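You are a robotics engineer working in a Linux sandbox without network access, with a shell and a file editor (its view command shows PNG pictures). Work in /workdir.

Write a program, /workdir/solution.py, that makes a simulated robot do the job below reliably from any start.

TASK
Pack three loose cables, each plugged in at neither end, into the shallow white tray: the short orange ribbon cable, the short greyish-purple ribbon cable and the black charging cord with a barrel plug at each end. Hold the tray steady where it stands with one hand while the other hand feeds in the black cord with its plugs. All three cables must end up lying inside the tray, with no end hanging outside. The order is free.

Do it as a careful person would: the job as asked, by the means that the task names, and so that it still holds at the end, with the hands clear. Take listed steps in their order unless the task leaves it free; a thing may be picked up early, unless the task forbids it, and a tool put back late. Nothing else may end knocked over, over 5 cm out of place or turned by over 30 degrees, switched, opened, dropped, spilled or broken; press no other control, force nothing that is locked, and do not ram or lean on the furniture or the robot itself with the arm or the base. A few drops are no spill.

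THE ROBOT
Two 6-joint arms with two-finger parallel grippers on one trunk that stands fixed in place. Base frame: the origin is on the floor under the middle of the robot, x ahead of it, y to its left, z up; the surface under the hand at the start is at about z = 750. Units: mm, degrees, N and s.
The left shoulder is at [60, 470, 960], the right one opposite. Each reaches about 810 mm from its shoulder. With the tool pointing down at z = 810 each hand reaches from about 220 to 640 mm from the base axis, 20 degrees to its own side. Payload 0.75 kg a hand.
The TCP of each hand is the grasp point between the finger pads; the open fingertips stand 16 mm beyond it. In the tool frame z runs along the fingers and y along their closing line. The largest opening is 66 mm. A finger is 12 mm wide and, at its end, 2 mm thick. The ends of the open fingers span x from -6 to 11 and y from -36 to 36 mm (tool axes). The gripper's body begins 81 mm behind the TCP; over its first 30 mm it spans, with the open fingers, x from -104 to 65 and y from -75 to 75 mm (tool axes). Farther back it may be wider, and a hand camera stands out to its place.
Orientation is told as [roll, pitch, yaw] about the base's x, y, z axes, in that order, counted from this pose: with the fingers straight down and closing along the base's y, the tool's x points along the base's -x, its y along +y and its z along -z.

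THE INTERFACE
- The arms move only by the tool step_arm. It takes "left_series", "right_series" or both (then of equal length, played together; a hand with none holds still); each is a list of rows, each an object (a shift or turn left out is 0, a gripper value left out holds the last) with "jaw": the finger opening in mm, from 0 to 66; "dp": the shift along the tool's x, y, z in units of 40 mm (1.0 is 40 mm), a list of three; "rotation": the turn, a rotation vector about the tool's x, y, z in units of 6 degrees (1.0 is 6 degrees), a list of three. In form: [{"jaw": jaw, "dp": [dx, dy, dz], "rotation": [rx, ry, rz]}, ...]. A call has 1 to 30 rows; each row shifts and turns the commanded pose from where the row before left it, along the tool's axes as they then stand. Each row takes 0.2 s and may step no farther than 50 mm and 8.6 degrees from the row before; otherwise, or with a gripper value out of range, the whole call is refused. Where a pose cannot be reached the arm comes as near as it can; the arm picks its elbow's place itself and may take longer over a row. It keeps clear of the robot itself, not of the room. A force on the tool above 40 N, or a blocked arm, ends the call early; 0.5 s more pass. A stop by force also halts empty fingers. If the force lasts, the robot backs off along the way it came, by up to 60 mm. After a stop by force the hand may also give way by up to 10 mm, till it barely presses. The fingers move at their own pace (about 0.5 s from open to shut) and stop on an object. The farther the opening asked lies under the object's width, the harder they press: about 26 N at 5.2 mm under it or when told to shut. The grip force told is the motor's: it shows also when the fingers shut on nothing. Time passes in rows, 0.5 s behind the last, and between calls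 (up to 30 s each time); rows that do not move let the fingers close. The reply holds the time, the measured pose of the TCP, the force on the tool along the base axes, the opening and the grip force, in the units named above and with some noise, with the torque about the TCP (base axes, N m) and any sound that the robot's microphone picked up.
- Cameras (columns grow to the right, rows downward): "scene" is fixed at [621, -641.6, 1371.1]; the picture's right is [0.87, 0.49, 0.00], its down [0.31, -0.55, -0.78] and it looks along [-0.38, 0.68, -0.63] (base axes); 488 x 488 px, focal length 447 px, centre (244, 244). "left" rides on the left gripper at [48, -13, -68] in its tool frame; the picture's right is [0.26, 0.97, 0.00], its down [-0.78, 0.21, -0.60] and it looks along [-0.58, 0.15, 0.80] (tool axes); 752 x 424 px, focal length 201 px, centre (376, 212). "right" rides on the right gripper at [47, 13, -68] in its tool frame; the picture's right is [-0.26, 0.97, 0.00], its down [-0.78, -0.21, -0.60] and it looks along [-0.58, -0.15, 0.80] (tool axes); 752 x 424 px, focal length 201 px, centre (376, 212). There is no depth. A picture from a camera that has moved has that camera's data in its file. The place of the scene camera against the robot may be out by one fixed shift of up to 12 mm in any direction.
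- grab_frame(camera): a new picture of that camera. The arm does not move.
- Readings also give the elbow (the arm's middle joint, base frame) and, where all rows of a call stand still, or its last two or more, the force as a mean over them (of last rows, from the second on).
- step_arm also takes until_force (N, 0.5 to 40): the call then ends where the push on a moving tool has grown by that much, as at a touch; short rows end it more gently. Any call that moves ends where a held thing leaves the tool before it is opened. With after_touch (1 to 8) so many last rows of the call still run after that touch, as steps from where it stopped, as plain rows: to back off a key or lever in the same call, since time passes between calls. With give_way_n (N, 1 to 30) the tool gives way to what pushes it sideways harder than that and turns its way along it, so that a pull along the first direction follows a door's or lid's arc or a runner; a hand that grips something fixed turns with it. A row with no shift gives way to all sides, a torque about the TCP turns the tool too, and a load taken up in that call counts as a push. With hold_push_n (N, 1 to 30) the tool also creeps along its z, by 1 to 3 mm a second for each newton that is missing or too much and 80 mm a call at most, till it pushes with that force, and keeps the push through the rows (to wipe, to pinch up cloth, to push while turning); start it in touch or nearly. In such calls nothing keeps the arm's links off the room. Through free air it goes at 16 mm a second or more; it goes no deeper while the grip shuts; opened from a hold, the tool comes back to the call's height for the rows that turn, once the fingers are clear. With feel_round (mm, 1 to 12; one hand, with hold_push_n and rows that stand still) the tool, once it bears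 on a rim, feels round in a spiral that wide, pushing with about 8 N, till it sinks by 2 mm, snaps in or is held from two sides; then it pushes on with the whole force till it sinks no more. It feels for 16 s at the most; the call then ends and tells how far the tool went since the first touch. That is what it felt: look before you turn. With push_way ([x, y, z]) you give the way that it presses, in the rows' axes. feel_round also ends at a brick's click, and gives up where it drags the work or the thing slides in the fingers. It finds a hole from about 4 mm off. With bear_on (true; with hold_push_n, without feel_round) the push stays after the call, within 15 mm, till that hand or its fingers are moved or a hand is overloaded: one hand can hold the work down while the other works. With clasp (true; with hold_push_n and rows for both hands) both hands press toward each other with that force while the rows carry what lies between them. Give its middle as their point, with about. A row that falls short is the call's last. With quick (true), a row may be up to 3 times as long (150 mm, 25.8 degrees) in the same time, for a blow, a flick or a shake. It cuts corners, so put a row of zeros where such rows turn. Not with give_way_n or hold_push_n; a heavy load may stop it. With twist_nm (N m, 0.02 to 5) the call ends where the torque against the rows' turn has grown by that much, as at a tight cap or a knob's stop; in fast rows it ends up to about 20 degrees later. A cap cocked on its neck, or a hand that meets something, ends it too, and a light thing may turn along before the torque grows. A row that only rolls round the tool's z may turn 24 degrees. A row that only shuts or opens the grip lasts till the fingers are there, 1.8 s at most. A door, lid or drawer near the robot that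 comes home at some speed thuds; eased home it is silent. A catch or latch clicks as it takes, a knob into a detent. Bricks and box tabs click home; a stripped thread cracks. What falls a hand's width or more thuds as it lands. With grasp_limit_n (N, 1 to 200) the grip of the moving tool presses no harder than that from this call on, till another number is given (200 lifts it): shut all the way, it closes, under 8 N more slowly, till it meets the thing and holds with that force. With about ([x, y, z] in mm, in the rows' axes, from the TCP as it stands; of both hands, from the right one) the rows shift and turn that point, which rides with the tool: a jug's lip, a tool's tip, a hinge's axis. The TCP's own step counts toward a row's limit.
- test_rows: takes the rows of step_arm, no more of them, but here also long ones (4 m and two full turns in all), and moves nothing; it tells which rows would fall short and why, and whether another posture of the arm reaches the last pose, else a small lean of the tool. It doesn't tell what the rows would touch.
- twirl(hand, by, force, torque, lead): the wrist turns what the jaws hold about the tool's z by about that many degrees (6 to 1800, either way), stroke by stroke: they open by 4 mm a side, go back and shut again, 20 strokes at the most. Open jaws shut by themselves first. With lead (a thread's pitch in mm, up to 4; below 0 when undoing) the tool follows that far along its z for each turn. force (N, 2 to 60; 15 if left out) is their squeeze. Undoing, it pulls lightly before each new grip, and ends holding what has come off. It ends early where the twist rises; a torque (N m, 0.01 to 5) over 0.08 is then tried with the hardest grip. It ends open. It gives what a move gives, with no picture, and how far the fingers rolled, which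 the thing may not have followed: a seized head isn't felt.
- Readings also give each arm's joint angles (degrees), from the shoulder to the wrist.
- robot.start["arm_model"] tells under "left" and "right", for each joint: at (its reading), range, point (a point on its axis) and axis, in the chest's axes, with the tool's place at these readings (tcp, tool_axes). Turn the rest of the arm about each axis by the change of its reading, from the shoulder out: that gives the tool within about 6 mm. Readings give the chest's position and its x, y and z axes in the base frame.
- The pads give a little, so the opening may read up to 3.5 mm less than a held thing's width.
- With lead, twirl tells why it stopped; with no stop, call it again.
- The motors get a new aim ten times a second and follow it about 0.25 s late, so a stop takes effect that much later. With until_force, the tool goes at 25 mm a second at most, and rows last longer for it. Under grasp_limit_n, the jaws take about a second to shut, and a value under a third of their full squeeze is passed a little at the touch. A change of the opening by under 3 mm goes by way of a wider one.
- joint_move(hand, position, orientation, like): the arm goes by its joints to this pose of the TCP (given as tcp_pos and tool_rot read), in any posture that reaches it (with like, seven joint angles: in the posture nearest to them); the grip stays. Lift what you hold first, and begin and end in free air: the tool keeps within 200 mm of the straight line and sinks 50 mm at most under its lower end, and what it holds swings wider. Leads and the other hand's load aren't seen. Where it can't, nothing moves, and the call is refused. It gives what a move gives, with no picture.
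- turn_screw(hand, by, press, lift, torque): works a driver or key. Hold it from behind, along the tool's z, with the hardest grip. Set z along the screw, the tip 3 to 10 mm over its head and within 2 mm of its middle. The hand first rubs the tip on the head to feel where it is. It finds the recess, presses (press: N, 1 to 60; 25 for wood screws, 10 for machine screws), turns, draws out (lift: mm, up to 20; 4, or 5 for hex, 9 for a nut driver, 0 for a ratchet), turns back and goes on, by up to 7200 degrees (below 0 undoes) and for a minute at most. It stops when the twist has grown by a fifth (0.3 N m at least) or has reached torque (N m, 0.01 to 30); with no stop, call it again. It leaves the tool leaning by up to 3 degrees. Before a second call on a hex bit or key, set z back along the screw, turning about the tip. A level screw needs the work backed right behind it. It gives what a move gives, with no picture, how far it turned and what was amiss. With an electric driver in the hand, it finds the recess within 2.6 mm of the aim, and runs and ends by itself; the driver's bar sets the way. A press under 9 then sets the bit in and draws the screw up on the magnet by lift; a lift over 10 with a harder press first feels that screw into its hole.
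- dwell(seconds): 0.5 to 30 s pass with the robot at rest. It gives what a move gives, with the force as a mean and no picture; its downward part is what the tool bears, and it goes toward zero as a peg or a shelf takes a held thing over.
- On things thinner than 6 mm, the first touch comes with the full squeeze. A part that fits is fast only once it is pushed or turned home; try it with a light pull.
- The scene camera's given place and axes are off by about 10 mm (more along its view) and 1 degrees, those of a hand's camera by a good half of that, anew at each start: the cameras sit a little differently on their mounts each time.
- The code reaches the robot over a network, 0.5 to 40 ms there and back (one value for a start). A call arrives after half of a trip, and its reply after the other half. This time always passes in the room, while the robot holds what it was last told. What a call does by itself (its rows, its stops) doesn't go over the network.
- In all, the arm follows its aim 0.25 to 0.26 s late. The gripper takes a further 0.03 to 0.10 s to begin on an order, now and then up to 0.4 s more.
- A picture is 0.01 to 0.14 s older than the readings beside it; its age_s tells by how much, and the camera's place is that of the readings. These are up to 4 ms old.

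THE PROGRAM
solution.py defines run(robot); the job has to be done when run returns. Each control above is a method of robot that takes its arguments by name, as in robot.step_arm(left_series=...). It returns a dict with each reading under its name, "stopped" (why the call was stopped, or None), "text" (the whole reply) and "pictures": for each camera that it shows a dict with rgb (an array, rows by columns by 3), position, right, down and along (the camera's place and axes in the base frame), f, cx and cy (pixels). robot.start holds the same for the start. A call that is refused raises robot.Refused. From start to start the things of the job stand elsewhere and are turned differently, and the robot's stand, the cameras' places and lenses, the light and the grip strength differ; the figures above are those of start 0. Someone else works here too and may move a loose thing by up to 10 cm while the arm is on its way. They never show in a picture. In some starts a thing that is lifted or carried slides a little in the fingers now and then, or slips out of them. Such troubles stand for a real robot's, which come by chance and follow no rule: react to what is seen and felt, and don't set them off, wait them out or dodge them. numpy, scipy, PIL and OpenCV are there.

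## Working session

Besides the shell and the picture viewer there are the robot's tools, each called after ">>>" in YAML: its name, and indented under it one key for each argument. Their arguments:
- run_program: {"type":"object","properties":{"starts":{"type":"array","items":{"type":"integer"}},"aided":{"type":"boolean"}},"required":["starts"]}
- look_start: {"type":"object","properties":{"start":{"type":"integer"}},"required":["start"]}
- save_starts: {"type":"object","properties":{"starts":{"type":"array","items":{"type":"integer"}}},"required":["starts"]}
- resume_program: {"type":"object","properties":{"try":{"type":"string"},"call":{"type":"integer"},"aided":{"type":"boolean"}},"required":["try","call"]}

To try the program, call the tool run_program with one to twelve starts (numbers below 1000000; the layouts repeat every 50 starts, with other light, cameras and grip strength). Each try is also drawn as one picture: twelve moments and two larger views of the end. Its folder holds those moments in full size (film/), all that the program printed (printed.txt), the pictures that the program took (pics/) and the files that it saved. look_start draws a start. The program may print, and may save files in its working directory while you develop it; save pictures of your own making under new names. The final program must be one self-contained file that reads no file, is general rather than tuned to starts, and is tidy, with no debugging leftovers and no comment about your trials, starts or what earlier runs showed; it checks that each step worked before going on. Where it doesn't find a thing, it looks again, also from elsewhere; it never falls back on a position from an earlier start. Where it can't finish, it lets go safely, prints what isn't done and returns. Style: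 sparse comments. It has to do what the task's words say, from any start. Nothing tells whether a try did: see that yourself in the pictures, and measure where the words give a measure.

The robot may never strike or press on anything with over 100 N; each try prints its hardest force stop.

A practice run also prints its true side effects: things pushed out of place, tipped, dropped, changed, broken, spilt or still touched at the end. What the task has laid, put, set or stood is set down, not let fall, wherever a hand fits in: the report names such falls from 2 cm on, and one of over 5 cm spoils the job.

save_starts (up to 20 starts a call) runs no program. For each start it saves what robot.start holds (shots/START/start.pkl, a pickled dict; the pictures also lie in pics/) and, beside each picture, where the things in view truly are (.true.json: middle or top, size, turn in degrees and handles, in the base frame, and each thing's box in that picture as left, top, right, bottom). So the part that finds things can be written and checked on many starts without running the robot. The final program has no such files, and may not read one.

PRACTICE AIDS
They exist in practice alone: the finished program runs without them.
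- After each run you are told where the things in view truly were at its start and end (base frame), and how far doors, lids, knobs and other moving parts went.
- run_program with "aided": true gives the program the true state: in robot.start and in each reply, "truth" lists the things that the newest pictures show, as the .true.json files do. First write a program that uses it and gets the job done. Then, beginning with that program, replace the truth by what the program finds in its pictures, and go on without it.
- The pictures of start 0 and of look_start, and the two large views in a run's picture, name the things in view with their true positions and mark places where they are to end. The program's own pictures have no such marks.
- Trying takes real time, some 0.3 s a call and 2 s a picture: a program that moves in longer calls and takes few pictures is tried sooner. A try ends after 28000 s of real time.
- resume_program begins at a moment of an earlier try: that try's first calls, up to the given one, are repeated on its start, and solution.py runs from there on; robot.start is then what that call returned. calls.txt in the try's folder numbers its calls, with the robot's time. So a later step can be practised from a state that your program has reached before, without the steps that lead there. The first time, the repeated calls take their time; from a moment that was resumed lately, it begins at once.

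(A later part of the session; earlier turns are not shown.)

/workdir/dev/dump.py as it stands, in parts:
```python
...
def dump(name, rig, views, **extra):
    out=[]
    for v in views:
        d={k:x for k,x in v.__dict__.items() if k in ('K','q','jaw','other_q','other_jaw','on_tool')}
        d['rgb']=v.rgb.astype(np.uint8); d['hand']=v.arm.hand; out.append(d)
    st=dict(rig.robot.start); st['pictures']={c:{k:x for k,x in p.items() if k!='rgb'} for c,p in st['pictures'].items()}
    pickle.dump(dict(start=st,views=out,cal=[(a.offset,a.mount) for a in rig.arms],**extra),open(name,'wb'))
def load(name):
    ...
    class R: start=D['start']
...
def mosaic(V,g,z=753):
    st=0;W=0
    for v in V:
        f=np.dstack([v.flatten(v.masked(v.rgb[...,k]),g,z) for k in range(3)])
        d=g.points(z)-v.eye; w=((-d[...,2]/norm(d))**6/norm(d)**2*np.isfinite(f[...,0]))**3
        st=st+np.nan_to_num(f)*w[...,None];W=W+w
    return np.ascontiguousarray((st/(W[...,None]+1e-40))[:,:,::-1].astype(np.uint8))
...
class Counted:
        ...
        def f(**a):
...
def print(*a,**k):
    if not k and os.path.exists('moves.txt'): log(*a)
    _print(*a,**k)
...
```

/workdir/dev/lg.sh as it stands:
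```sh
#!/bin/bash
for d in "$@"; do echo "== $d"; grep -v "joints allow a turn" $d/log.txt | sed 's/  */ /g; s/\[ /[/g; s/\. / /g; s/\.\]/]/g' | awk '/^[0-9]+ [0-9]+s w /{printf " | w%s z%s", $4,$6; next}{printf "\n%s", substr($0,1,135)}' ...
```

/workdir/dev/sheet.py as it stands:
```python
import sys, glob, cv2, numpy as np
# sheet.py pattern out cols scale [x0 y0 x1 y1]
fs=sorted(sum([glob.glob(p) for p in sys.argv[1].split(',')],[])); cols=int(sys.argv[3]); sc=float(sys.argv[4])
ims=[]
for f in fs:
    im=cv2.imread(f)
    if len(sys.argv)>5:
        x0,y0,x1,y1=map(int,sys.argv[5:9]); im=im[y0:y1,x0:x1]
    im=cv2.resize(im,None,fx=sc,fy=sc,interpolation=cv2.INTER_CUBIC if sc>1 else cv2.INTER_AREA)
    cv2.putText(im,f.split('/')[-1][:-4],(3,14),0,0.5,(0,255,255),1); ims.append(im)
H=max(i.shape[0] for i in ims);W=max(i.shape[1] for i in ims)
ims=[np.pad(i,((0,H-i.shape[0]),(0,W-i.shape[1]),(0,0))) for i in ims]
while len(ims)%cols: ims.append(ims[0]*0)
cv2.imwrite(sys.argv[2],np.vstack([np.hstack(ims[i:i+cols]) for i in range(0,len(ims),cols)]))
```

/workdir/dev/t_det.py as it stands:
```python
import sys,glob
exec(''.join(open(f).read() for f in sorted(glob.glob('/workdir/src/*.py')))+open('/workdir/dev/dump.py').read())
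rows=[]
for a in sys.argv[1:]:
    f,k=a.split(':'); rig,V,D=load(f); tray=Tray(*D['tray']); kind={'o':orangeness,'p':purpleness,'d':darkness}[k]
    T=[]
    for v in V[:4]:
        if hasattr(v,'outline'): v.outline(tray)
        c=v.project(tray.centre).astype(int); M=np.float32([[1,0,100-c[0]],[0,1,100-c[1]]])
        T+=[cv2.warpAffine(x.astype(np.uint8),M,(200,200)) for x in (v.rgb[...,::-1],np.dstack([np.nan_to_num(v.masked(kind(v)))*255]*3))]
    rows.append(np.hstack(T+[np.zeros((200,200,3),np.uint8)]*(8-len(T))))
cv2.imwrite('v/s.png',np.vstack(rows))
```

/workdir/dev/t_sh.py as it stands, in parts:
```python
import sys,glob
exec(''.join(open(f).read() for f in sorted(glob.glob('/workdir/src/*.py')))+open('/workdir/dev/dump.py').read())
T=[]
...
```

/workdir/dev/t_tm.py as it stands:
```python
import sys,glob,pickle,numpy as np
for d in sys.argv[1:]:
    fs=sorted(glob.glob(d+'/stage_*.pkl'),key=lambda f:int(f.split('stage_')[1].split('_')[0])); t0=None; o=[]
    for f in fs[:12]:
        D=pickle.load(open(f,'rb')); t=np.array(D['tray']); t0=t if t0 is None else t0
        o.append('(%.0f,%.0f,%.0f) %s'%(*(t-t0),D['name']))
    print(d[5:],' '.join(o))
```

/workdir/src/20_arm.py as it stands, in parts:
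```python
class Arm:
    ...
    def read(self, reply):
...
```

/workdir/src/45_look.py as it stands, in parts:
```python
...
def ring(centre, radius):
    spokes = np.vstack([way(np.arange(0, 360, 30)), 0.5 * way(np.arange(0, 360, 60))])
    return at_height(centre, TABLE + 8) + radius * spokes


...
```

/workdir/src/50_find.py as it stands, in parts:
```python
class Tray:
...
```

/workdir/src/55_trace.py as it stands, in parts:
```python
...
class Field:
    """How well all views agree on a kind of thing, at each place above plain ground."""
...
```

```bash
cd /workdir; python3 dev/t_tm.py runs/018*; N=70 dev/lg.sh runs/018* | cut -c1-150
```

```text
018_start11 (0,0,0) stow (0,-0,0) stow (0,-1,0) stow (0,-1,-0) stow (-0,-0,-0) stow (-0,-0,-0) stow (0,-0,-0) fetch (0,-0,-0) fetch (0,-0,-0) hold (0,-0,-0) fetch (0,-0,-0) feed (0,3,0) feed
018_start12 (0,0,0) stow (0,0,0) stow (0,-0,0) fetch (0,-0,0) fetch (0,-0,0) hold (0,-0,0) fetch (2,-0,1) hold (2,-0,1) fetch (2,-0,1) feed (4,3,0) feed (4,2,1) feed (5,2,-0) feed
018_start13 (0,0,0) stow (-0,-0,0) stow (-0,-0,0) fetch (-0,-0,0) fetch (-0,-0,0) hold (-0,-0,0) fetch (-0,-0,0) feed (2,4,0) feed (0,-3,0) hold (0,-3,0) feed (-0,-2,1) feed (-0,-2,1) feed
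018_start14 (0,0,0) stow (-0,-0,-0) stow (0,-0,-0) fetch (0,-0,-0) fetch (0,-0,-0) hold (0,-0,-0) fetch (0,-0,-0) feed (0,2,0) feed (-0,2,0) feed
018_start17 (0,0,0) stow (-0,-0,0) untangle (-0,-0,0) stow (-0,-0,0) fetch (-0,-0,0) fetch (-0,-0,0) hold (-0,-0,0) fetch (-0,-0,0) feed (-3,2,1) feed (-3,2,1) feed
018_start18 (0,0,0) stow (1,-0,-0) stow (0,-0,-0) fetch (0,-0,-0) hold (0,-0,-0) fetch (0,-0,-0) feed (0,3,1) feed (1,2,1) feed (1,2,1) feed (1,2,1) feed
== runs/018_start11

26 70s stow purple l cost 0.0 [430.9 349.1 750 ] [380 99.5] yaw 306 +0 [0 0] [0 0] | w0.0 z-0.4
45 105s stow orange l cost 2.4 [386.1 -49.9 750 ] [403.2 74.2] yaw 57 +0 [0 21] [0 7] | w0.0 z4.0
65 144s m01 NOT WHOLE orange None
73 171s stow orange l cost 2.7 [381.3 -61.5 750 ] [402.7 65.7] yaw 60 +0 [0 21] [0 7] | w0.7 z3.9
94 216s m03 NOT WHOLE orange None
102 242s stow orange l cost 2.6 [385.5 -54.6 750 ] [411 73.6] yaw 57 +0 [0 21] [0 7] | w0.0 z3.3
123 282s m05 NOT WHOLE orange 36
132 309s stow orange l cost 2.8 [385 -61.6 750 ] [411.2 81.6] yaw 60 +0 [0 21] [0 7] | w0.2 z2.7
156 350s m07 NOT WHOLE orange None
164 372s stow orange l cost 3.5 [403.6 -46.8 750 ] [419.8 97.4] yaw 47 +0 [-7 14] [0 7] | w0.3 z2.4
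188 422s fetch black r cost 0.0 [332.3 -249 750 ] [300 -35.1] yaw 160 -61 [0 0] [0 0] | w5.7 z-0.2
211 480s fetch black l cost 1.2 [314 -56.3 750 ] [262.1 154.6] yaw 295 -25 [-7 7] [7 0] | w5.6 z1.4
237 528s m11 NOT WHOLE black 412
254 574s hold [458.8 45 767.2] w 2.1 lean 55
254 574s fetch black l cost 0.7 [268.9 150.8 750 ] [300 579.7] yaw 100 -10 [7 0] [0 0] | w5.2 z0.8
279 627s wind_in black l cost 5.6 [295.9 176.9 750 ] [399.1 92.3] yaw 111 -325 [0 7] [-7 0] | w5.3 z0.4
310 706s m14 black 0..67/106 e248 tray [387 77.7] -2
310 706s wind_in black l cost 4.1 [346 369.9 750 ] [400.9 55.7] yaw 109 -257 [0 0] [0 28] | w5.4 z-0.1
333 770s m15 black 65..98/99 e61 tray [386 76.7] -2
333 770s wind_in black l cost 1.6 [442.1 181.9 750 ] [394.3 86.6] yaw -40 +0 [-7 7] [-7 21] | w0.8 z0.1
353 815s m16 no stray tray [385.8 76.6] -2
365 849s m17 purple 15..34/35 e30 tray [382.4 75.6] -4
373 881s hold [306.9 54.8 767.6] w 4.1 lean 55
373 881s Setback: there is no way to take hold of the purple ribbon
381 893s m18 black 0..36/37 e118 tray [379.3 75.7] -4
381 893s wind_in black l cost 0.5 [405.6 241.6 750 ] [392.9 76.3] yaw -166 +259 [0 0] [0 7]
384 906s Setback: something has been moved
392 925s m19 black 0..57/58 e106 tray [379.6 75.8] -5
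392 925s wind_in black l cost 3.1 [405.5 223.6 750 ] [373.2 50.7] yaw 49 -244 [0 0] [21 14] | w5.6 z0.0
413 978s m20 no stray tray [378.9 76.4] -5
432 1029s m21 black 0..13/48 e51 tray [377.2 73.6] -5
440 1059s hold [301.6 55.9 768 ] w 2.1 lean 50
440 1059s wind_in black l cost 2.9 [397.2 166.1 758.5] [368.1 65.7] yaw 270 +221 [0 0] [0 28] | w5.1 z-1.0
467 1129s m22 black 0..4/5 e15 tray [374.2 77.2] -4
467 1129s tuck_in black l cost 8.4 [293.9 72.9 771.4] [334.8 70.3] yaw -137 +0 [0 28] [28 35] | w1.9 z-0.7
490 1184s m23 no stray tray [375 77.6] -4
503 1220s m24 no stray tray [374.4 76.6] -4
503 1220s All three cables lie in the tray.
== runs/018_start12

25 37s m00 NOT WHOLE orange 84
33 90s stow purple l cost 0.0 [377.2 369.7 750 ] [333.9 153.2] yaw 336 +0 [0 0] [0 0] | w0.3 z1.2
53 124s stow orange l cost 0.3 [357.1 3.4 752.5] [381 121.9] yaw -177 +0 [-7 0] [-7 0] | w0.8 z-0.3
75 173s fetch black r cost 0.0 [417.3 -225.9 750 ] [300 -10.5] yaw 131 -13 [0 0] [0 0] | w5.4 z0.5
96 208s m04 NOT WHOLE black 352
102 225s m05 NOT WHOLE black 428
109 251s fetch black l cost 8.6 [302 -14.3 750 ] [218 231.8] yaw 300 -30 [0 0] [21 0] | w5.7 z1.4
132 292s m07 NOT WHOLE black 440
145 329s hold [392.1 56.9 763.5] w 1.8 lean 35
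145 329s fetch black l cost 5.6 [218.3 230.6 750 ] [270 630.7] yaw 271 -1 [21 0] [7 0] | w4.9 z5.2
154 342s Setback: stopped in row 4 (left hand): the held thing left the tool; the commanded pose is now the measured one
180 394s m09 NOT WHOLE black 440
195 432s hold [393.7 58.1 762.9] w 1.9 lean 35
195 432s fetch black l cost 5.5 [218.7 232.8 750 ] [270 630.8] yaw 270 +0 [21 0] [7 0] | w5.1 z3.3
220 483s wind_in black l cost 11.2 [252.4 224.8 750 ] [352.6 147 ] yaw 70 -245 [14 7] [0 14] | w5.7 z2.3
244 537s m12 black 0..66/108 e194 tray [356.7 129.2] 138
244 537s wind_in black l cost 5.3 [308.5 395.5 750 ] [362.1 103.7] yaw 112 -280 [0 0] [28 28] | w5.3 z1.0
266 595s m13 black 0..19/64 e13 tray [356.6 128.4] 139
266 595s tuck_in black l cost 2.8 [435.2 143 769.2] [399.6 116.9] yaw 120 +0 [7 7] [0 21] | w1.9 z1.5
286 644s m14 black 66..92/105 e14 tray [357.8 127.7] 138
286 644s tuck_in black l cost 0.3 [381.9 153.3 781.6] [371.4 141.6] yaw 88 +0 [0 7] [0 14] | w2.3 z-2.4
309 688s m15 black 14..35/104 e16 tray [357.1 127.9] 138
309 688s tuck_in black l cost 0.2 [374 163 785.1] [363.9 151.7] yaw 85 +0 [0 7] [0 7] | w1.8 z-2.3
328 727s m16 no stray tray [356.8 127.8] 138
341 763s m17 no stray tray [356.9 127.7] 138
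357 813s m19 no stray tray [356.5 127.8] 138
366 839s m20 no stray tray [356.8 128 ] 138
366 839s All three cables lie in the tray.
== runs/018_start13

26 69s stow purple l cost 0.0 [434 387.8 750 ] [347.7 128.3] yaw 83 +0 [0 0] [0 0] | w0.8 z-0.6
46 110s stow orange l cost 0.3 [369.7 3.9 750 ] [303.4 153.8] yaw 66 -30 [0 7] [0 0] | w0.0 z0.2
66 154s fetch black r cost 0.4 [478.4 -98.7 750 ] [300 0] yaw 66 -95 [-7 0] [-7 0] | w5.7 z0.9
92 209s fetch black l cost 4.3 [312.7 -14.5 750 ] [225.6 222.3] yaw 340 -70 [0 0] [21 0] | w5.2 z-0.0
123 271s hold [360.6 102.7 772.7] w 0.1 lean 55
123 271s fetch black l cost 5.6 [216.2 217.6 750 ] [270 642] yaw 113 -23 [21 0] [7 0] | w5.4 z3.7
147 318s wind_in black l cost 15.4 [272.4 289.6 750 ] [369.4 152 ] yaw 100 -325 [7 0] [-21 7] | w5.3 z1.0
171 377s m05 black 0..64/89 e189 tray [356.9 140.9] 8
171 377s wind_in black l cost 1.1 [328.3 370.8 750 ] [333.3 130 ] yaw 115 +0 [0 0] [0 21] | w5.3 z-0.3
191 427s m06 no stray tray [356.6 140.9] 9
202 457s m07 black 0..22/24 e10 tray [354.8 134.7] 8
209 480s hold [284.6 99.8 768.9] w 2.0 lean 55
209 480s tuck_in black l cost 1.0 [379.6 134.7 773.7] [379.6 134.7] yaw -34 +0 [14 0] [7 7] | w1.6 z-1.4
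227 511s m08 black 0..18/68 e3 tray [354.3 135.5] 9
227 511s tuck_in black l cost 1.1 [366.5 144 770.5] [366.5 144 ] yaw -33 +0 [14 0] [7 7] | w1.7 z-1.3
245 549s m09 black 48..68/93 e13 tray [354.2 135.8] 9
245 549s tuck_in black l cost 9.6 [329.1 197.8 750 ] [336.1 153.2] yaw 4 +0 [-7 35] [7 7]
250 563s Setback: stopped in row 3 (left hand): the force on the tool passed its limit at 40 N (the readings are from after the stop); 
260 580s m10 black 0..14/65 e13 tray [353.8 136 ] 9
260 580s tuck_in black l cost 10.7 [318 196.3 750 ] [325.1 151.7] yaw 14 +0 [14 42] [14 7]
267 595s Setback: the fingers have missed their grip
278 613s m11 black 0..17/65 e0 tray [354 135.5] 9
278 613s tuck_in black l cost 2.0 [328 170.7 770.5] [330.2 157 ] yaw 157 +0 [-7 7] [-7 7] | w1.7 z0.2
298 666s m12 black 47..60/61 e10 tray [354 135.6] 9
298 666s tuck_in black l cost 2.4 [378.5 183.5 757.9] [381.9 161.6] yaw 118 +0 [14 -21] [7 -7] | w2.2 z-1.5
317 709s m13 no stray tray [353.9 135.6] 9
329 740s m14 no stray tray [353.7 135 ] 9
329 740s All three cables lie in the tray.
== runs/018_start14

26 70s stow purple l cost 0.0 [422.2 349.8 750 ] [336.7 110.2] yaw -160 +0 [0 0] [0 0] | w0.0 z0.4
46 121s stow orange l cost 5.0 [396.2 -81.7 752 ] [267 67.3] yaw -170 +0 [-21 14] [0 0] | w0.0 z1.6
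69 176s fetch black r cost 1.2 [497 -66.3 750 ] [400 -48.3] yaw 306 +43 [-7 -7] [-7 0] | w5.3 z1.7
91 222s fetch black l cost 3.5 [422.7 -45.6 750 ] [436.3 195 ] yaw 340 -70 [-14 14] [0 7] | w5.2 z2.8
114 267s m03 NOT WHOLE black 428
128 311s hold [266.2 19.2 766.2] w 2.2 lean 55
128 311s fetch black l cost 0.0 [439.5 194.5 750 ] [360 593.4] yaw 92 -2 [0 0] [0 0] | w5.4 z0.3
154 365s m05 NOT WHOLE black 432
161 383s wind_in black l cost 10.4 [384.4 198.1 750 ] [322.9 84.5] yaw 45 -325 [7 7] [-28 14] | w5.2 z0.1
185 458s m07 black 0..64/104 e206 tray [301.9 90.4] 43
185 458s wind_in black l cost 4.7 [342.4 372 750 ] [299.9 64.4] yaw 112 -297 [0 0] [21 21] | w5.2 z0.1
206 516s m08 black 43..69/84 e23 tray [301.7 91 ] 43
206 516s tuck_in black l cost 0.8 [389.3 70.1 767.5] [337.5 103.9] yaw 45 +0 [7 14] [7 7] | w2.3 z0.1
225 557s m09 no stray tray [301.8 90.3] 43
238 598s m10 no stray tray [304.1 92.6] 45
238 598s All three cables lie in the tray.
== runs/018_start17

26 70s stow purple l cost 0.0 [434.2 385.4 750 ] [327 101] yaw 260 -30 [0 0] [0 0] | w0.2 z0.5
45 106s untangle orange l cost 0.1 [366 -4.2 750 ] [366 -4.2] yaw 70 +0 [0 7] [0 7] | w0.4 z0.0
54 121s untangle black r cost 0.1 [293.5 -251.9 750 ] [320 -542.5] yaw 57 -141 [0 0] [0 0] | w5.3 z-0.1
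84 185s m01 NOT WHOLE black 376
103 241s stow orange l cost 0.8 [378.2 -2.5 750 ] [259 174.5] yaw 47 +0 [0 7] [0 0] | w0.0 z0.8
127 289s fetch black r cost 0.4 [375.1 -210.3 750 ] [400 0] yaw -3 +86 [0 0] [0 -7] | w5.3 z-0.0
147 325s m05 NOT WHOLE black 376
164 380s fetch black l cost 0.8 [402.9 -1.1 750 ] [408.8 247.5] yaw 56 +34 [0 14] [0 7] | w5.5 z1.6
186 420s m07 NOT WHOLE black 380
206 475s hold [249.8 84 768 ] w 2.0 lean 55
206 475s fetch black l cost 0.0 [407.2 248.3 750 ] [360 646.4] yaw 76 +14 [0 0] [0 0] | w5.5 z0.3
230 528s m09 NOT WHOLE black 368
242 555s wind_in black l cost 9.1 [398.5 299.9 750 ] [302.3 160 ] yaw -60 +211 [0 0] [0 21] | w4.9 z0.2
264 614s m11 black 0..57/77 e193 tray [289.2 143.5] 105
264 614s wind_in black l cost 0.6 [332.1 409.6 750 ] [269.1 133.7] yaw 224 +252 [0 0] [0 14] | w5.4 z0.4
285 676s m12 black 0..9/28 e18 tray [288.7 143.6] 105
285 676s wind_in black l cost 3.1 [269.8 230.5 767.1] [299.5 138.3] yaw 31 -148 [0 0] [7 28] | w0.9 z-0.9
306 723s m13 no stray tray [288.9 143.4] 104
319 758s m14 no stray tray [287.8 140.4] 105
319 758s All three cables lie in the tray.
== runs/018_start18

25 36s m00 NOT WHOLE black 120
25 36s m01 NOT WHOLE orange 72
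33 84s m02 NOT WHOLE black 384
47 127s stow purple l cost 0.0 [394 436.5 750 ] [382.5 123.3] yaw -63 -30 [0 0] [0 0] | w0.9 z-0.5
68 173s stow orange l cost 0.0 [340.8 38.6 750 ] [346.8 204.8] yaw 63 -90 [0 0] [0 0] | w0.4 z-0.3
89 220s fetch black l cost 5.9 [286 -89.7 750 ] [231.9 269.9] yaw 328 -58 [-7 14] [21 0] | w5.4 z1.2
123 291s hold [366.1 94.3 768.1] w 1.8 lean 55
123 291s fetch black l cost 2.3 [239.9 270.6 750 ] [330 669] yaw 88 +2 [14 0] [0 0] | w5.4 z1.8
148 341s wind_in black l cost 10.6 [277.1 288.9 750 ] [329.5 173.9] yaw 167 +256 [14 -7] [14 14] | w5.9 z0.1
171 410s m09 black 0..66/83 e234 tray [348.4 167.1] 105
171 410s wind_in black l cost 3.1 [331.5 470.3 750 ] [322.7 162.9] yaw 249 +210 [0 0] [0 42] | w5.5 z-0.1
193 458s m10 black 0..41/84 e34 tray [348.5 166.2] 105
193 458s tuck_in black l cost 3.2 [247.2 223.8 758.5] [332.1 192.1] yaw 77 -170 [14 14] [0 28]
199 472s Setback: the fingers have missed their grip
210 488s m11 black 0..43/84 e36 tray [348.4 166.6] 105
210 488s tuck_in black l cost 3.9 [245.5 212.9 764.5] [333 192] yaw 95 -170 [7 14] [7 21] | w1.7 z-0.8
233 538s m12 black 42..56/57 e18 tray [348.6 166.2] 105
233 538s tuck_in black l cost 3.0 [372.4 264.1 750 ] [355.8 206.8] yaw 17 +0 [7 21] [7 7] | w2.6 z2.4
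253 576s m13 no stray tray [348.7 166.2] 105
267 614s m14 no stray tray [348.4 165.9] 104
267 614s All three cables lie in the tray.
```

```bash
cd /workdir; python3 dev/sheet.py 'runs/018_start11/m0[1-9].png,runs/018_start11/m1[4-9].png,runs/018_start11/m2*.png' v/s.png 5 0.9; sed -n '/^4[6-9] /p;/^5[0-9] /p;/^7[4-9] /p;/^8[0-4] /p' runs/018_start11/moves.txt
```

```text
46 l 18 goal [386.1 -29.1 805. ] err [-0.2 -0.   0.3] F [-14.9  18.6   3. ] w 17.1  
48 l 6 goal [386.1 -44.9 764. ] err [-0.3 -0.7  1.4] F [-13.2  19.9   4.5] w 17.1  
49 l 5 goal [386.1 -49.  753.2] err [1.3 0.1 1.7] F [-14.   19.6   5.2] w 17.1  
50 l 3 goal [386.1 -49.  750.7] err [ 1.7 -0.8  2.5] F [-14.   21.    5.8] w 17.2  
51 l 3 goal [386.1 -49.  748.2] err [ 2.3 -1.6  5. ] F [-12.3  18.9   9.1] w 17.7  
52 l 1 goal [388.4 -50.6 753.3] err [ 1.4 -2.3  1.6] F [-16.7  21.3   2.6] w 17.2  
53 l 2 goal [388.4 -50.6 753.3] err [ 2.7 -2.2  1.6] F [-11.6  16.9   2.9] w 0.0 {'grasp_limit_n': 15} 
54 l 21 goal [403.2  74.2 764.3] err [ 2.3 -2.9  2.8] F [ 3.8 -5.2  5.1] w 0.0  
55 l 2 goal [403.2  74.2 764.3] err [ 2.  -1.8  0.7] F [-1.4  2.8  5.4] w 17.0  
56 l 5 goal [403.2  74.7 780.3] err [ 1.  -0.6  0.9] F [-1.1  0.9 -7.8] w 17.0  
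57 l 5 goal [403.2  77.5 818. ] err [-0.8  0.3  0.2] F [-2.9  2.2 -9.3] w 17.0  
58 l 11 goal [379.  172.2 820.8] err [ 0.9 -0.4 -1.5] F [13.2 -7.5 -7.9] w 0.0  
74 l 18 goal [381.3 -40.7 805. ] err [-0.8  0.3 -1.1] F [-13.2  19.7   4. ] w 16.8  
76 l 6 goal [381.3 -56.5 764. ] err [-0.7 -0.1  1.1] F [-13.9  20.2   4.7] w 16.8  
77 l 5 goal [381.3 -60.6 753.3] err [ 1.6 -0.   2.1] F [-13.5  20.2   5.6] w 16.8  
78 l 3 goal [381.3 -60.6 750.8] err [ 1.7 -0.8  2.2] F [-12.3  17.8   5.7] w 16.8  
79 l 3 goal [381.3 -60.6 748.3] err [ 2.1 -1.2  4.8] F [-13.5  19.6   7.6] w 17.2  
80 l 1 goal [383.4 -61.8 753.1] err [ 1.4 -2.2  1.6] F [-16.9  23.4   3.3] w 16.9  
81 l 2 goal [383.4 -61.8 753.1] err [ 2.4 -2.4  1.8] F [-3.8  6.9  3.1] w 0.7 {'grasp_limit_n': 15} 
82 l 21 goal [402.7  65.7 764.3] err [ 1.4 -2.9  3.1] F [ 3.  -5.3  5.8] w 0.7  
83 l 2 goal [402.7  65.7 764.3] err [ 1.1 -2.1  1. ] F [-0.9  0.8  5.2] w 16.6  
84 l 5 goal [402.7  66.2 780.3] err [0.2 0.1 0.3] F [-1.9  1.7 -9.1] w 16.6  
```

View /workdir/v/s.png

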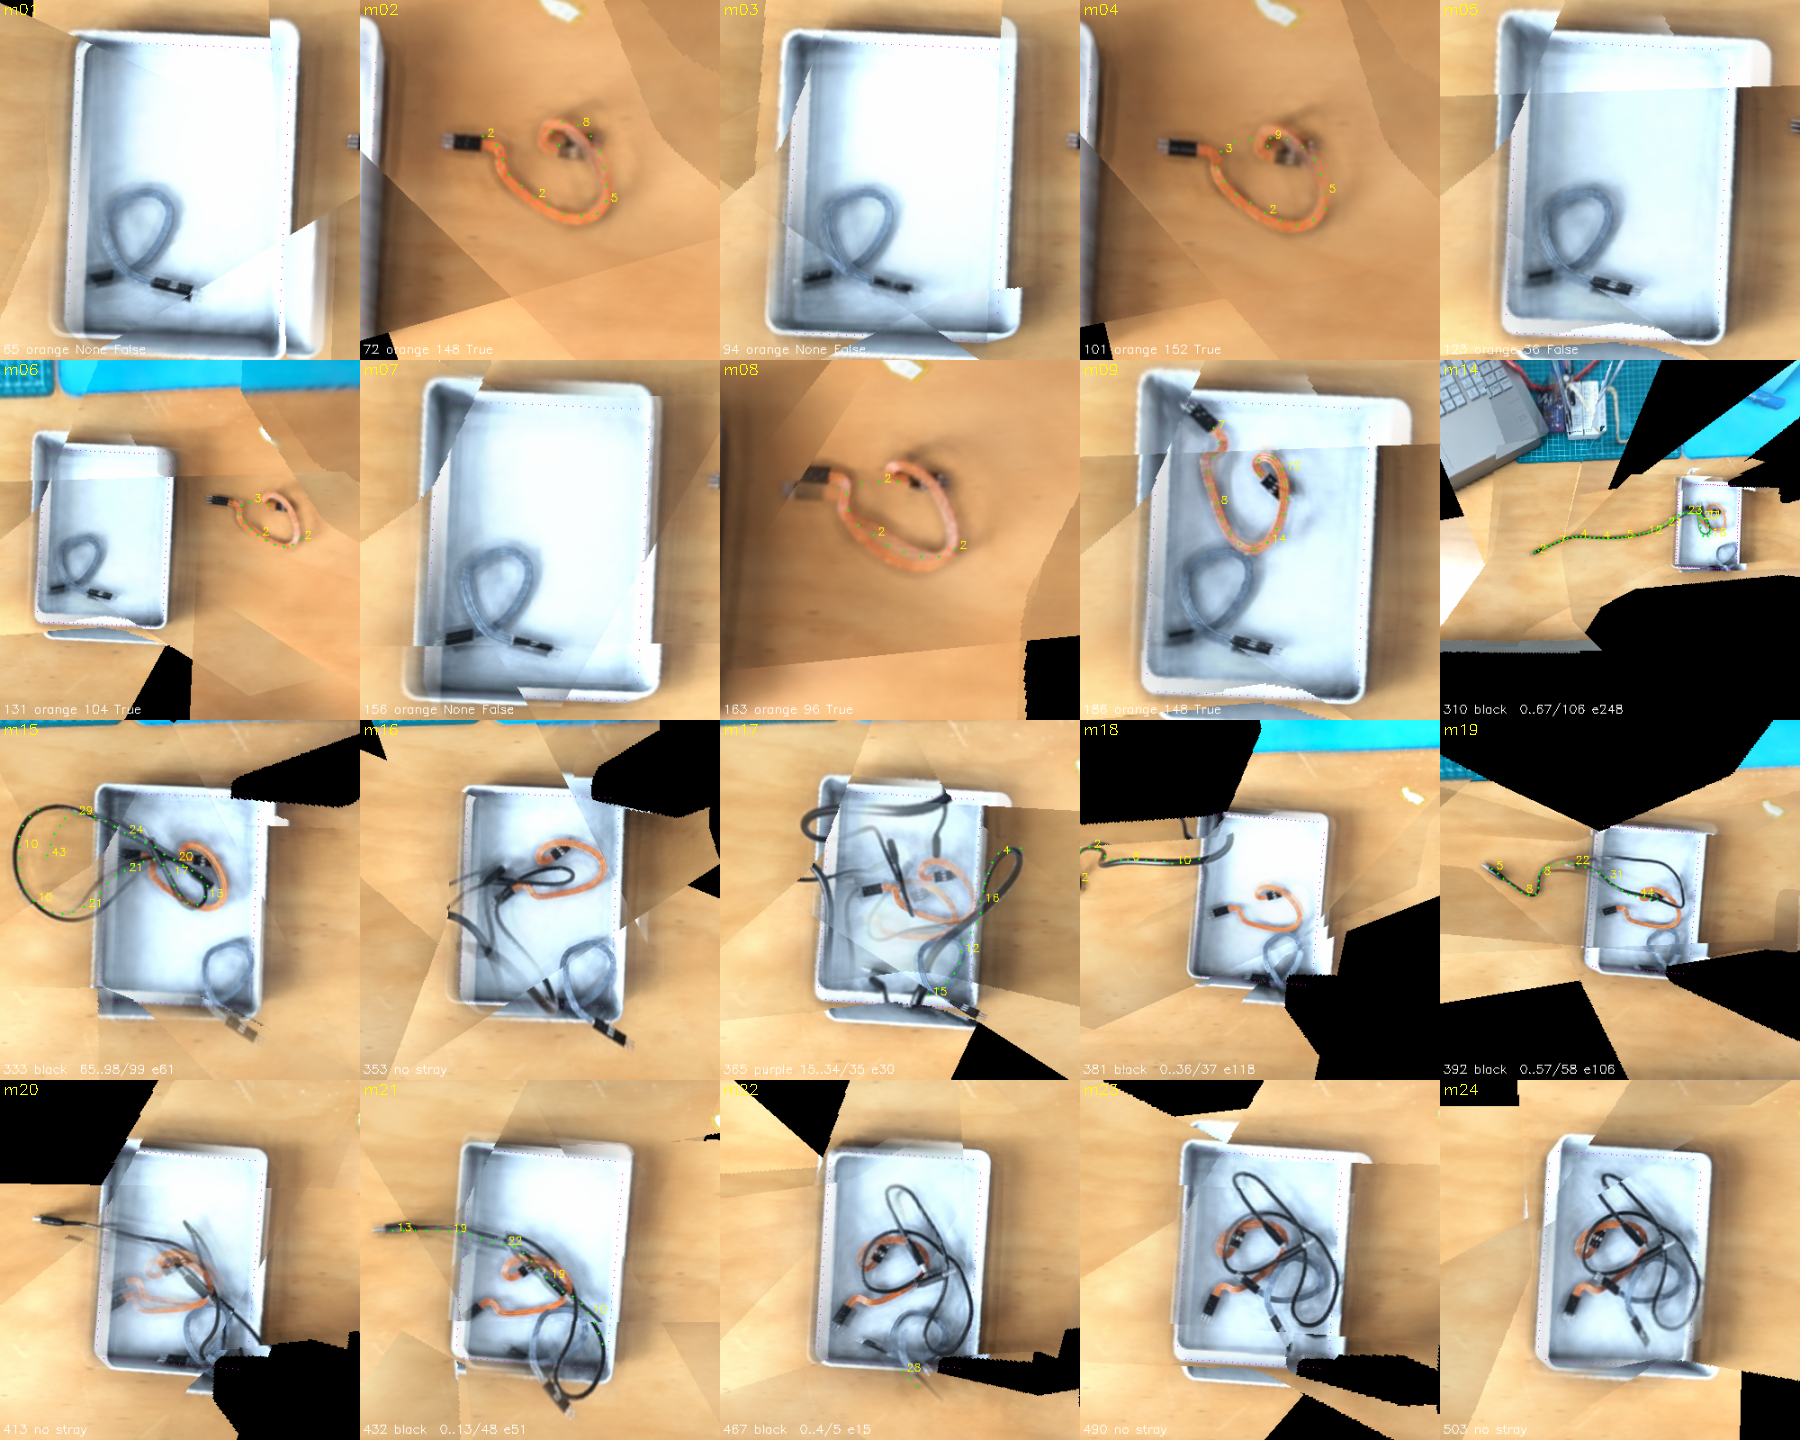

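```bash
cd /workdir; sed -n '/^33[4-9] /p;/^34[0-9] /p;/^35[0-9] /p' runs/018_start11/moves.txt; python3 - <<'E'
import glob,cv2,numpy as np,json,re
fs=sorted(glob.glob('runs/018_start11/pics/*_left.png'))
print([f[-12:-9] for f in fs if 360<int(f[-12:-9])<440])
E
python3 dev/t_det.py runs/018_start11/v15.pkl:d runs/018_start11/v16.pkl:d runs/018_start11/v17.pkl:d runs/018_start11/v20.pkl:d; cp v/s.png v/s1.png;  python3 dev/t_f.py runs/018_start11/v15.pkl:d runs/018_start11/v20.pkl:d runs/018_start11/v21.pkl:d runs/018_start11/v16.pkl:d
```

```text
334 l 28 goal [435.5 188.5 805. ] err [ 1.1 -1.4  1. ] F [ 14.7 -11.5  -5.3] w 17.0  
336 l 6 goal [440.4 183.6 765.2] err [ 0.  -4.   1.4] F [-11.2  10.3   3.9] w 17.0  
337 l 2 goal [440.4 183.6 765.2] err [ 1.1 -2.5  0.9] F [ 2.5 -1.5  5. ] w 17.0  
338 l 2 goal [440.4 183.6 765.2] err [-0.8  0.7 -1.7] F [ 3.7 -4.3  5.6] w 17.0  
339 l 5 goal [441.8 182.2 753.8] err [-1.4  1.2 -1. ] F [-11.1   7.3   4.3] w 17.0  
340 l 3 goal [441.8 182.2 751.7] err [-0.7  0.7 -0. ] F [-9.7  7.5  5.6] w 17.0  
341 l 2 goal [441.8 182.2 751.7] err [ 0.5 -0.3 -0.1] F [-7.1  5.5  4.5] w 0.8 {'grasp_limit_n': 15} 
342 l 16 goal [394.3  86.6 766.6] err [ 1.6 -6.7  3.7] F [ 3.9 -4.   5.4] w 0.8  
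343 l 2 goal [394.3  86.6 766.6] err [ 0.8 -5.3  1.7] F [-5.2  5.5  4.5] w 16.8  
344 l 5 goal [393.8  88.  782.5] err [ 0.6 -2.8 -0.3] F [ 11.  -12.5  -7.7] w 16.8  
345 l 5 goal [391.1  96.1 818. ] err [ 2.5 -0.7  0.8] F [ 12.3 -12.9  -7.1] w 16.8  
346 l 24 goal [376.2 173.9 820.7] err [ 0.5 -1.3 -0.9] F [11.6 -7.3 -2.4] w 2.1  
348 l 19 goal [376.   79.3 874.5] err [ 0.1 -2.8  2.4] F [-10.   18.2  -2.8] w 2.1  
350 l 18 goal [392.8 120.3 866.2] err [ 3.6 -1.   2. ] F [-15.1  11.7  -1.6] w 2.1  
352 l 11 goal [403.1 136.2 856.9] err [ 1.5 -0.7  0.2] F [-0.6  0.3  4.2] w 2.1  
354 r 2 goal [459.6  44.4 767.6] err [ 0.7  1.7 -0.1] F [ 3.7  2.3 -1.1] w 17.3  
355 r 5 goal [459.4  40.6 783.1] err [-0.2  0.4 -2. ] F [ 12.3  13.1 -10.8] w 17.3  
356 r 5 goal [458.4  18.2 818. ] err [-2.4 -0.3 -1.9] F [ 13.7  12.  -10.2] w 17.3  
357 r 18 goal [ 340. -280.  930.] err [-2.8 -0.9 -0.6] F [11.7  9.6 -1.6] w 17.3  
358 l 19 goal [424.3 166.2 820.8] err [-0.3 -1.9 -0.4] F [18.1 -7.7 -6.8] w 2.1  
['371', '373', '376', '378', '381', '393', '395', '397', '399', '406', '408', '410', '412', '423', '425', '427', '429', '432', '434', '436', '439']
runs/018_start11/v15.pkl:d 4 [(30.4, 392), (1.3, 48), (1.0, 12), (0.6, 8)] 1.7 1.6
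runs/018_start11/v20.pkl:d 4 [(2.6, 56), (1.4, 16), (0.9, 8), (0.6, 12)] 1.5 0.9
runs/018_start11/v21.pkl:d 7 [(12.9, 248), (12.9, 176), (12.3, 192), (1.9, 16)] 3.0 1.6
runs/018_start11/v16.pkl:d 4 [(0.8, 8), (0.8, 12), (0.6, 8), (0.5, 12)] 1.4 0.7
```

View /workdir/v/s1.png

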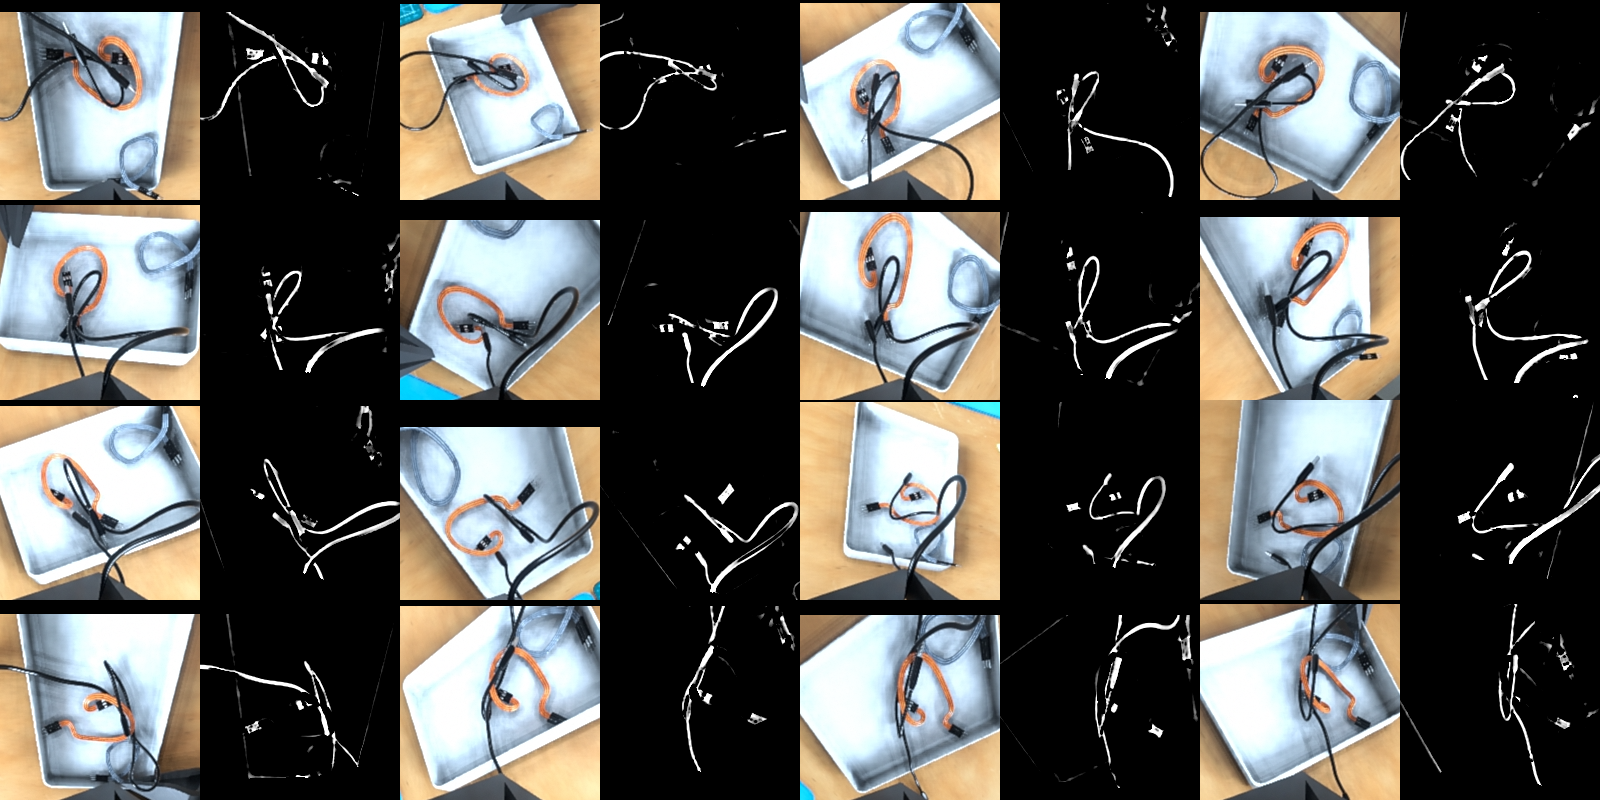

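View /workdir/v/s.png

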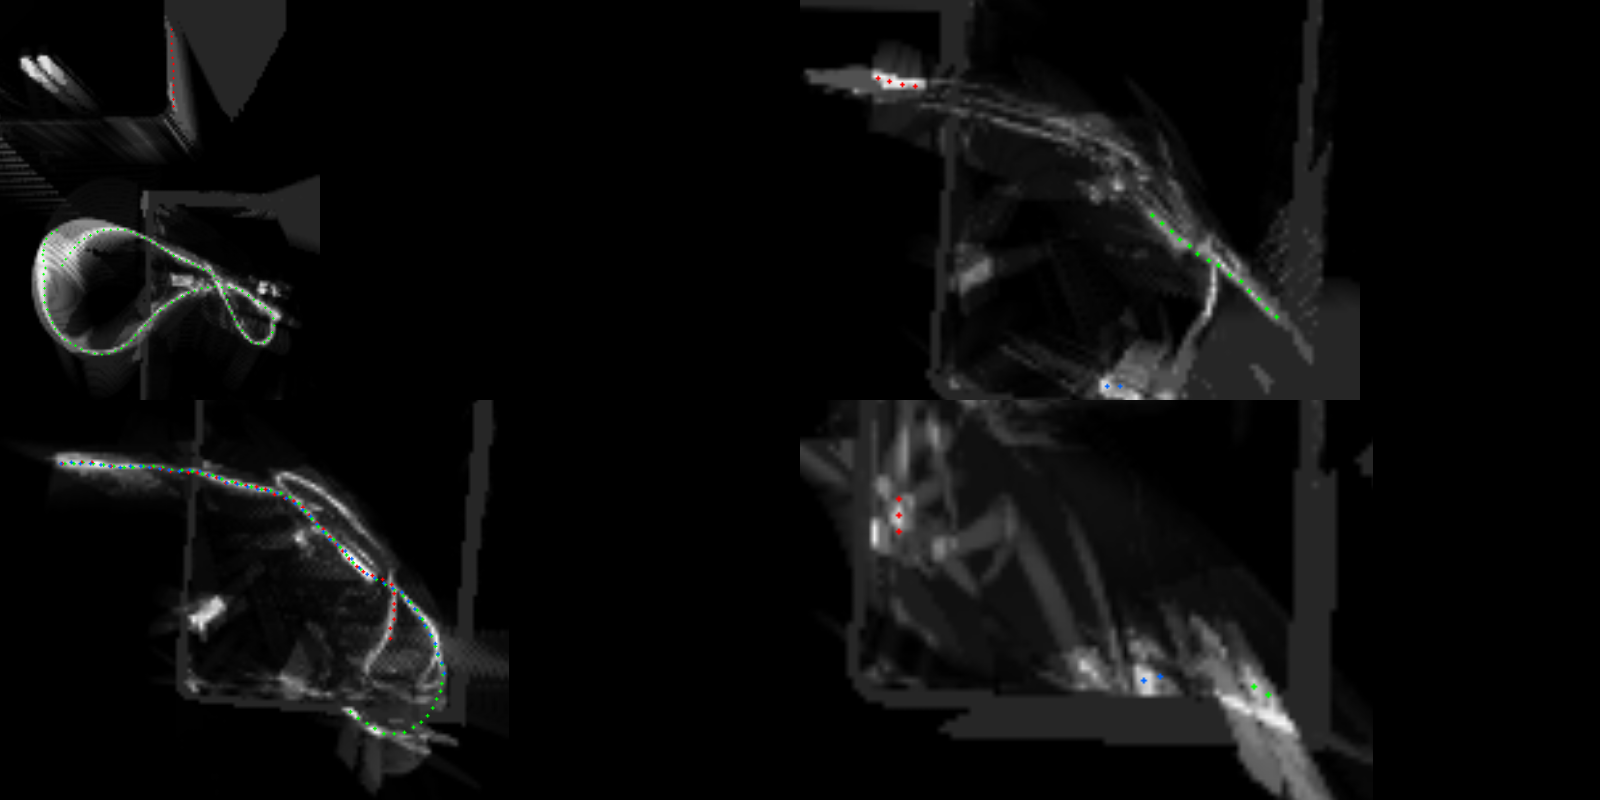

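```bash
cd /workdir; cat > dev/t_out.py <<'E'
import sys,glob
exec(''.join(open(f).read() for f in sorted(glob.glob('/workdir/src/*.py')))+open('/workdir/dev/dump.py').read())
T=[]
for f in sys.argv[1:]:
    rig,V,D=load(f); tray=Tray(*D['tray']); R=ring(tray.centre,70)
    F=Field(V,darkness,R.min(0)-60,R.max(0)+60,tray)
    out=(F.value*(F.depth>-1)*(F.depth<35)); top=out.max(0)
    a=np.dstack([(F.value.max(0)*255).clip(0,255)]*3); a[np.abs(F.depth+1)<0.8]=(255,0,255)
    a[top>0.5]=(0,0,255)
    m=mosaic(V,F.grid,768); im=np.hstack([x.astype(np.uint8).transpose(1,0,2)[::-1,::-1] for x in (m,a)]); im=cv2.resize(im,(600,300))
    cv2.putText(im,'%s n%d %d %d %.2f'%(f[5:],len(V),(top>0.5).sum(),(top>0.4).sum(),top.max()),(3,292),0,0.5,(0,255,255),1); T.append(im)
T+=[T[0]*0]*(-len(T)%3)
cv2.imwrite('v/s.png',np.vstack([np.hstack(T[i:i+3]) for i in range(0,len(T),3)]))
E
python3 dev/t_out.py runs/018_start11/v1[5679].pkl runs/018_start11/v2[0-4].pkl runs/018_start12/v20.pkl runs/018_start13/v06.pkl runs/018_start13/v14.pkl runs/018_start14/v10.pkl runs/018_start17/v14.pkl runs/018_start18/v14.pkl runs/017_start8/v09.pkl runs/017_start8/v10.pkl runs/017_start6/v22.pkl
```

```text
(no output)
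```

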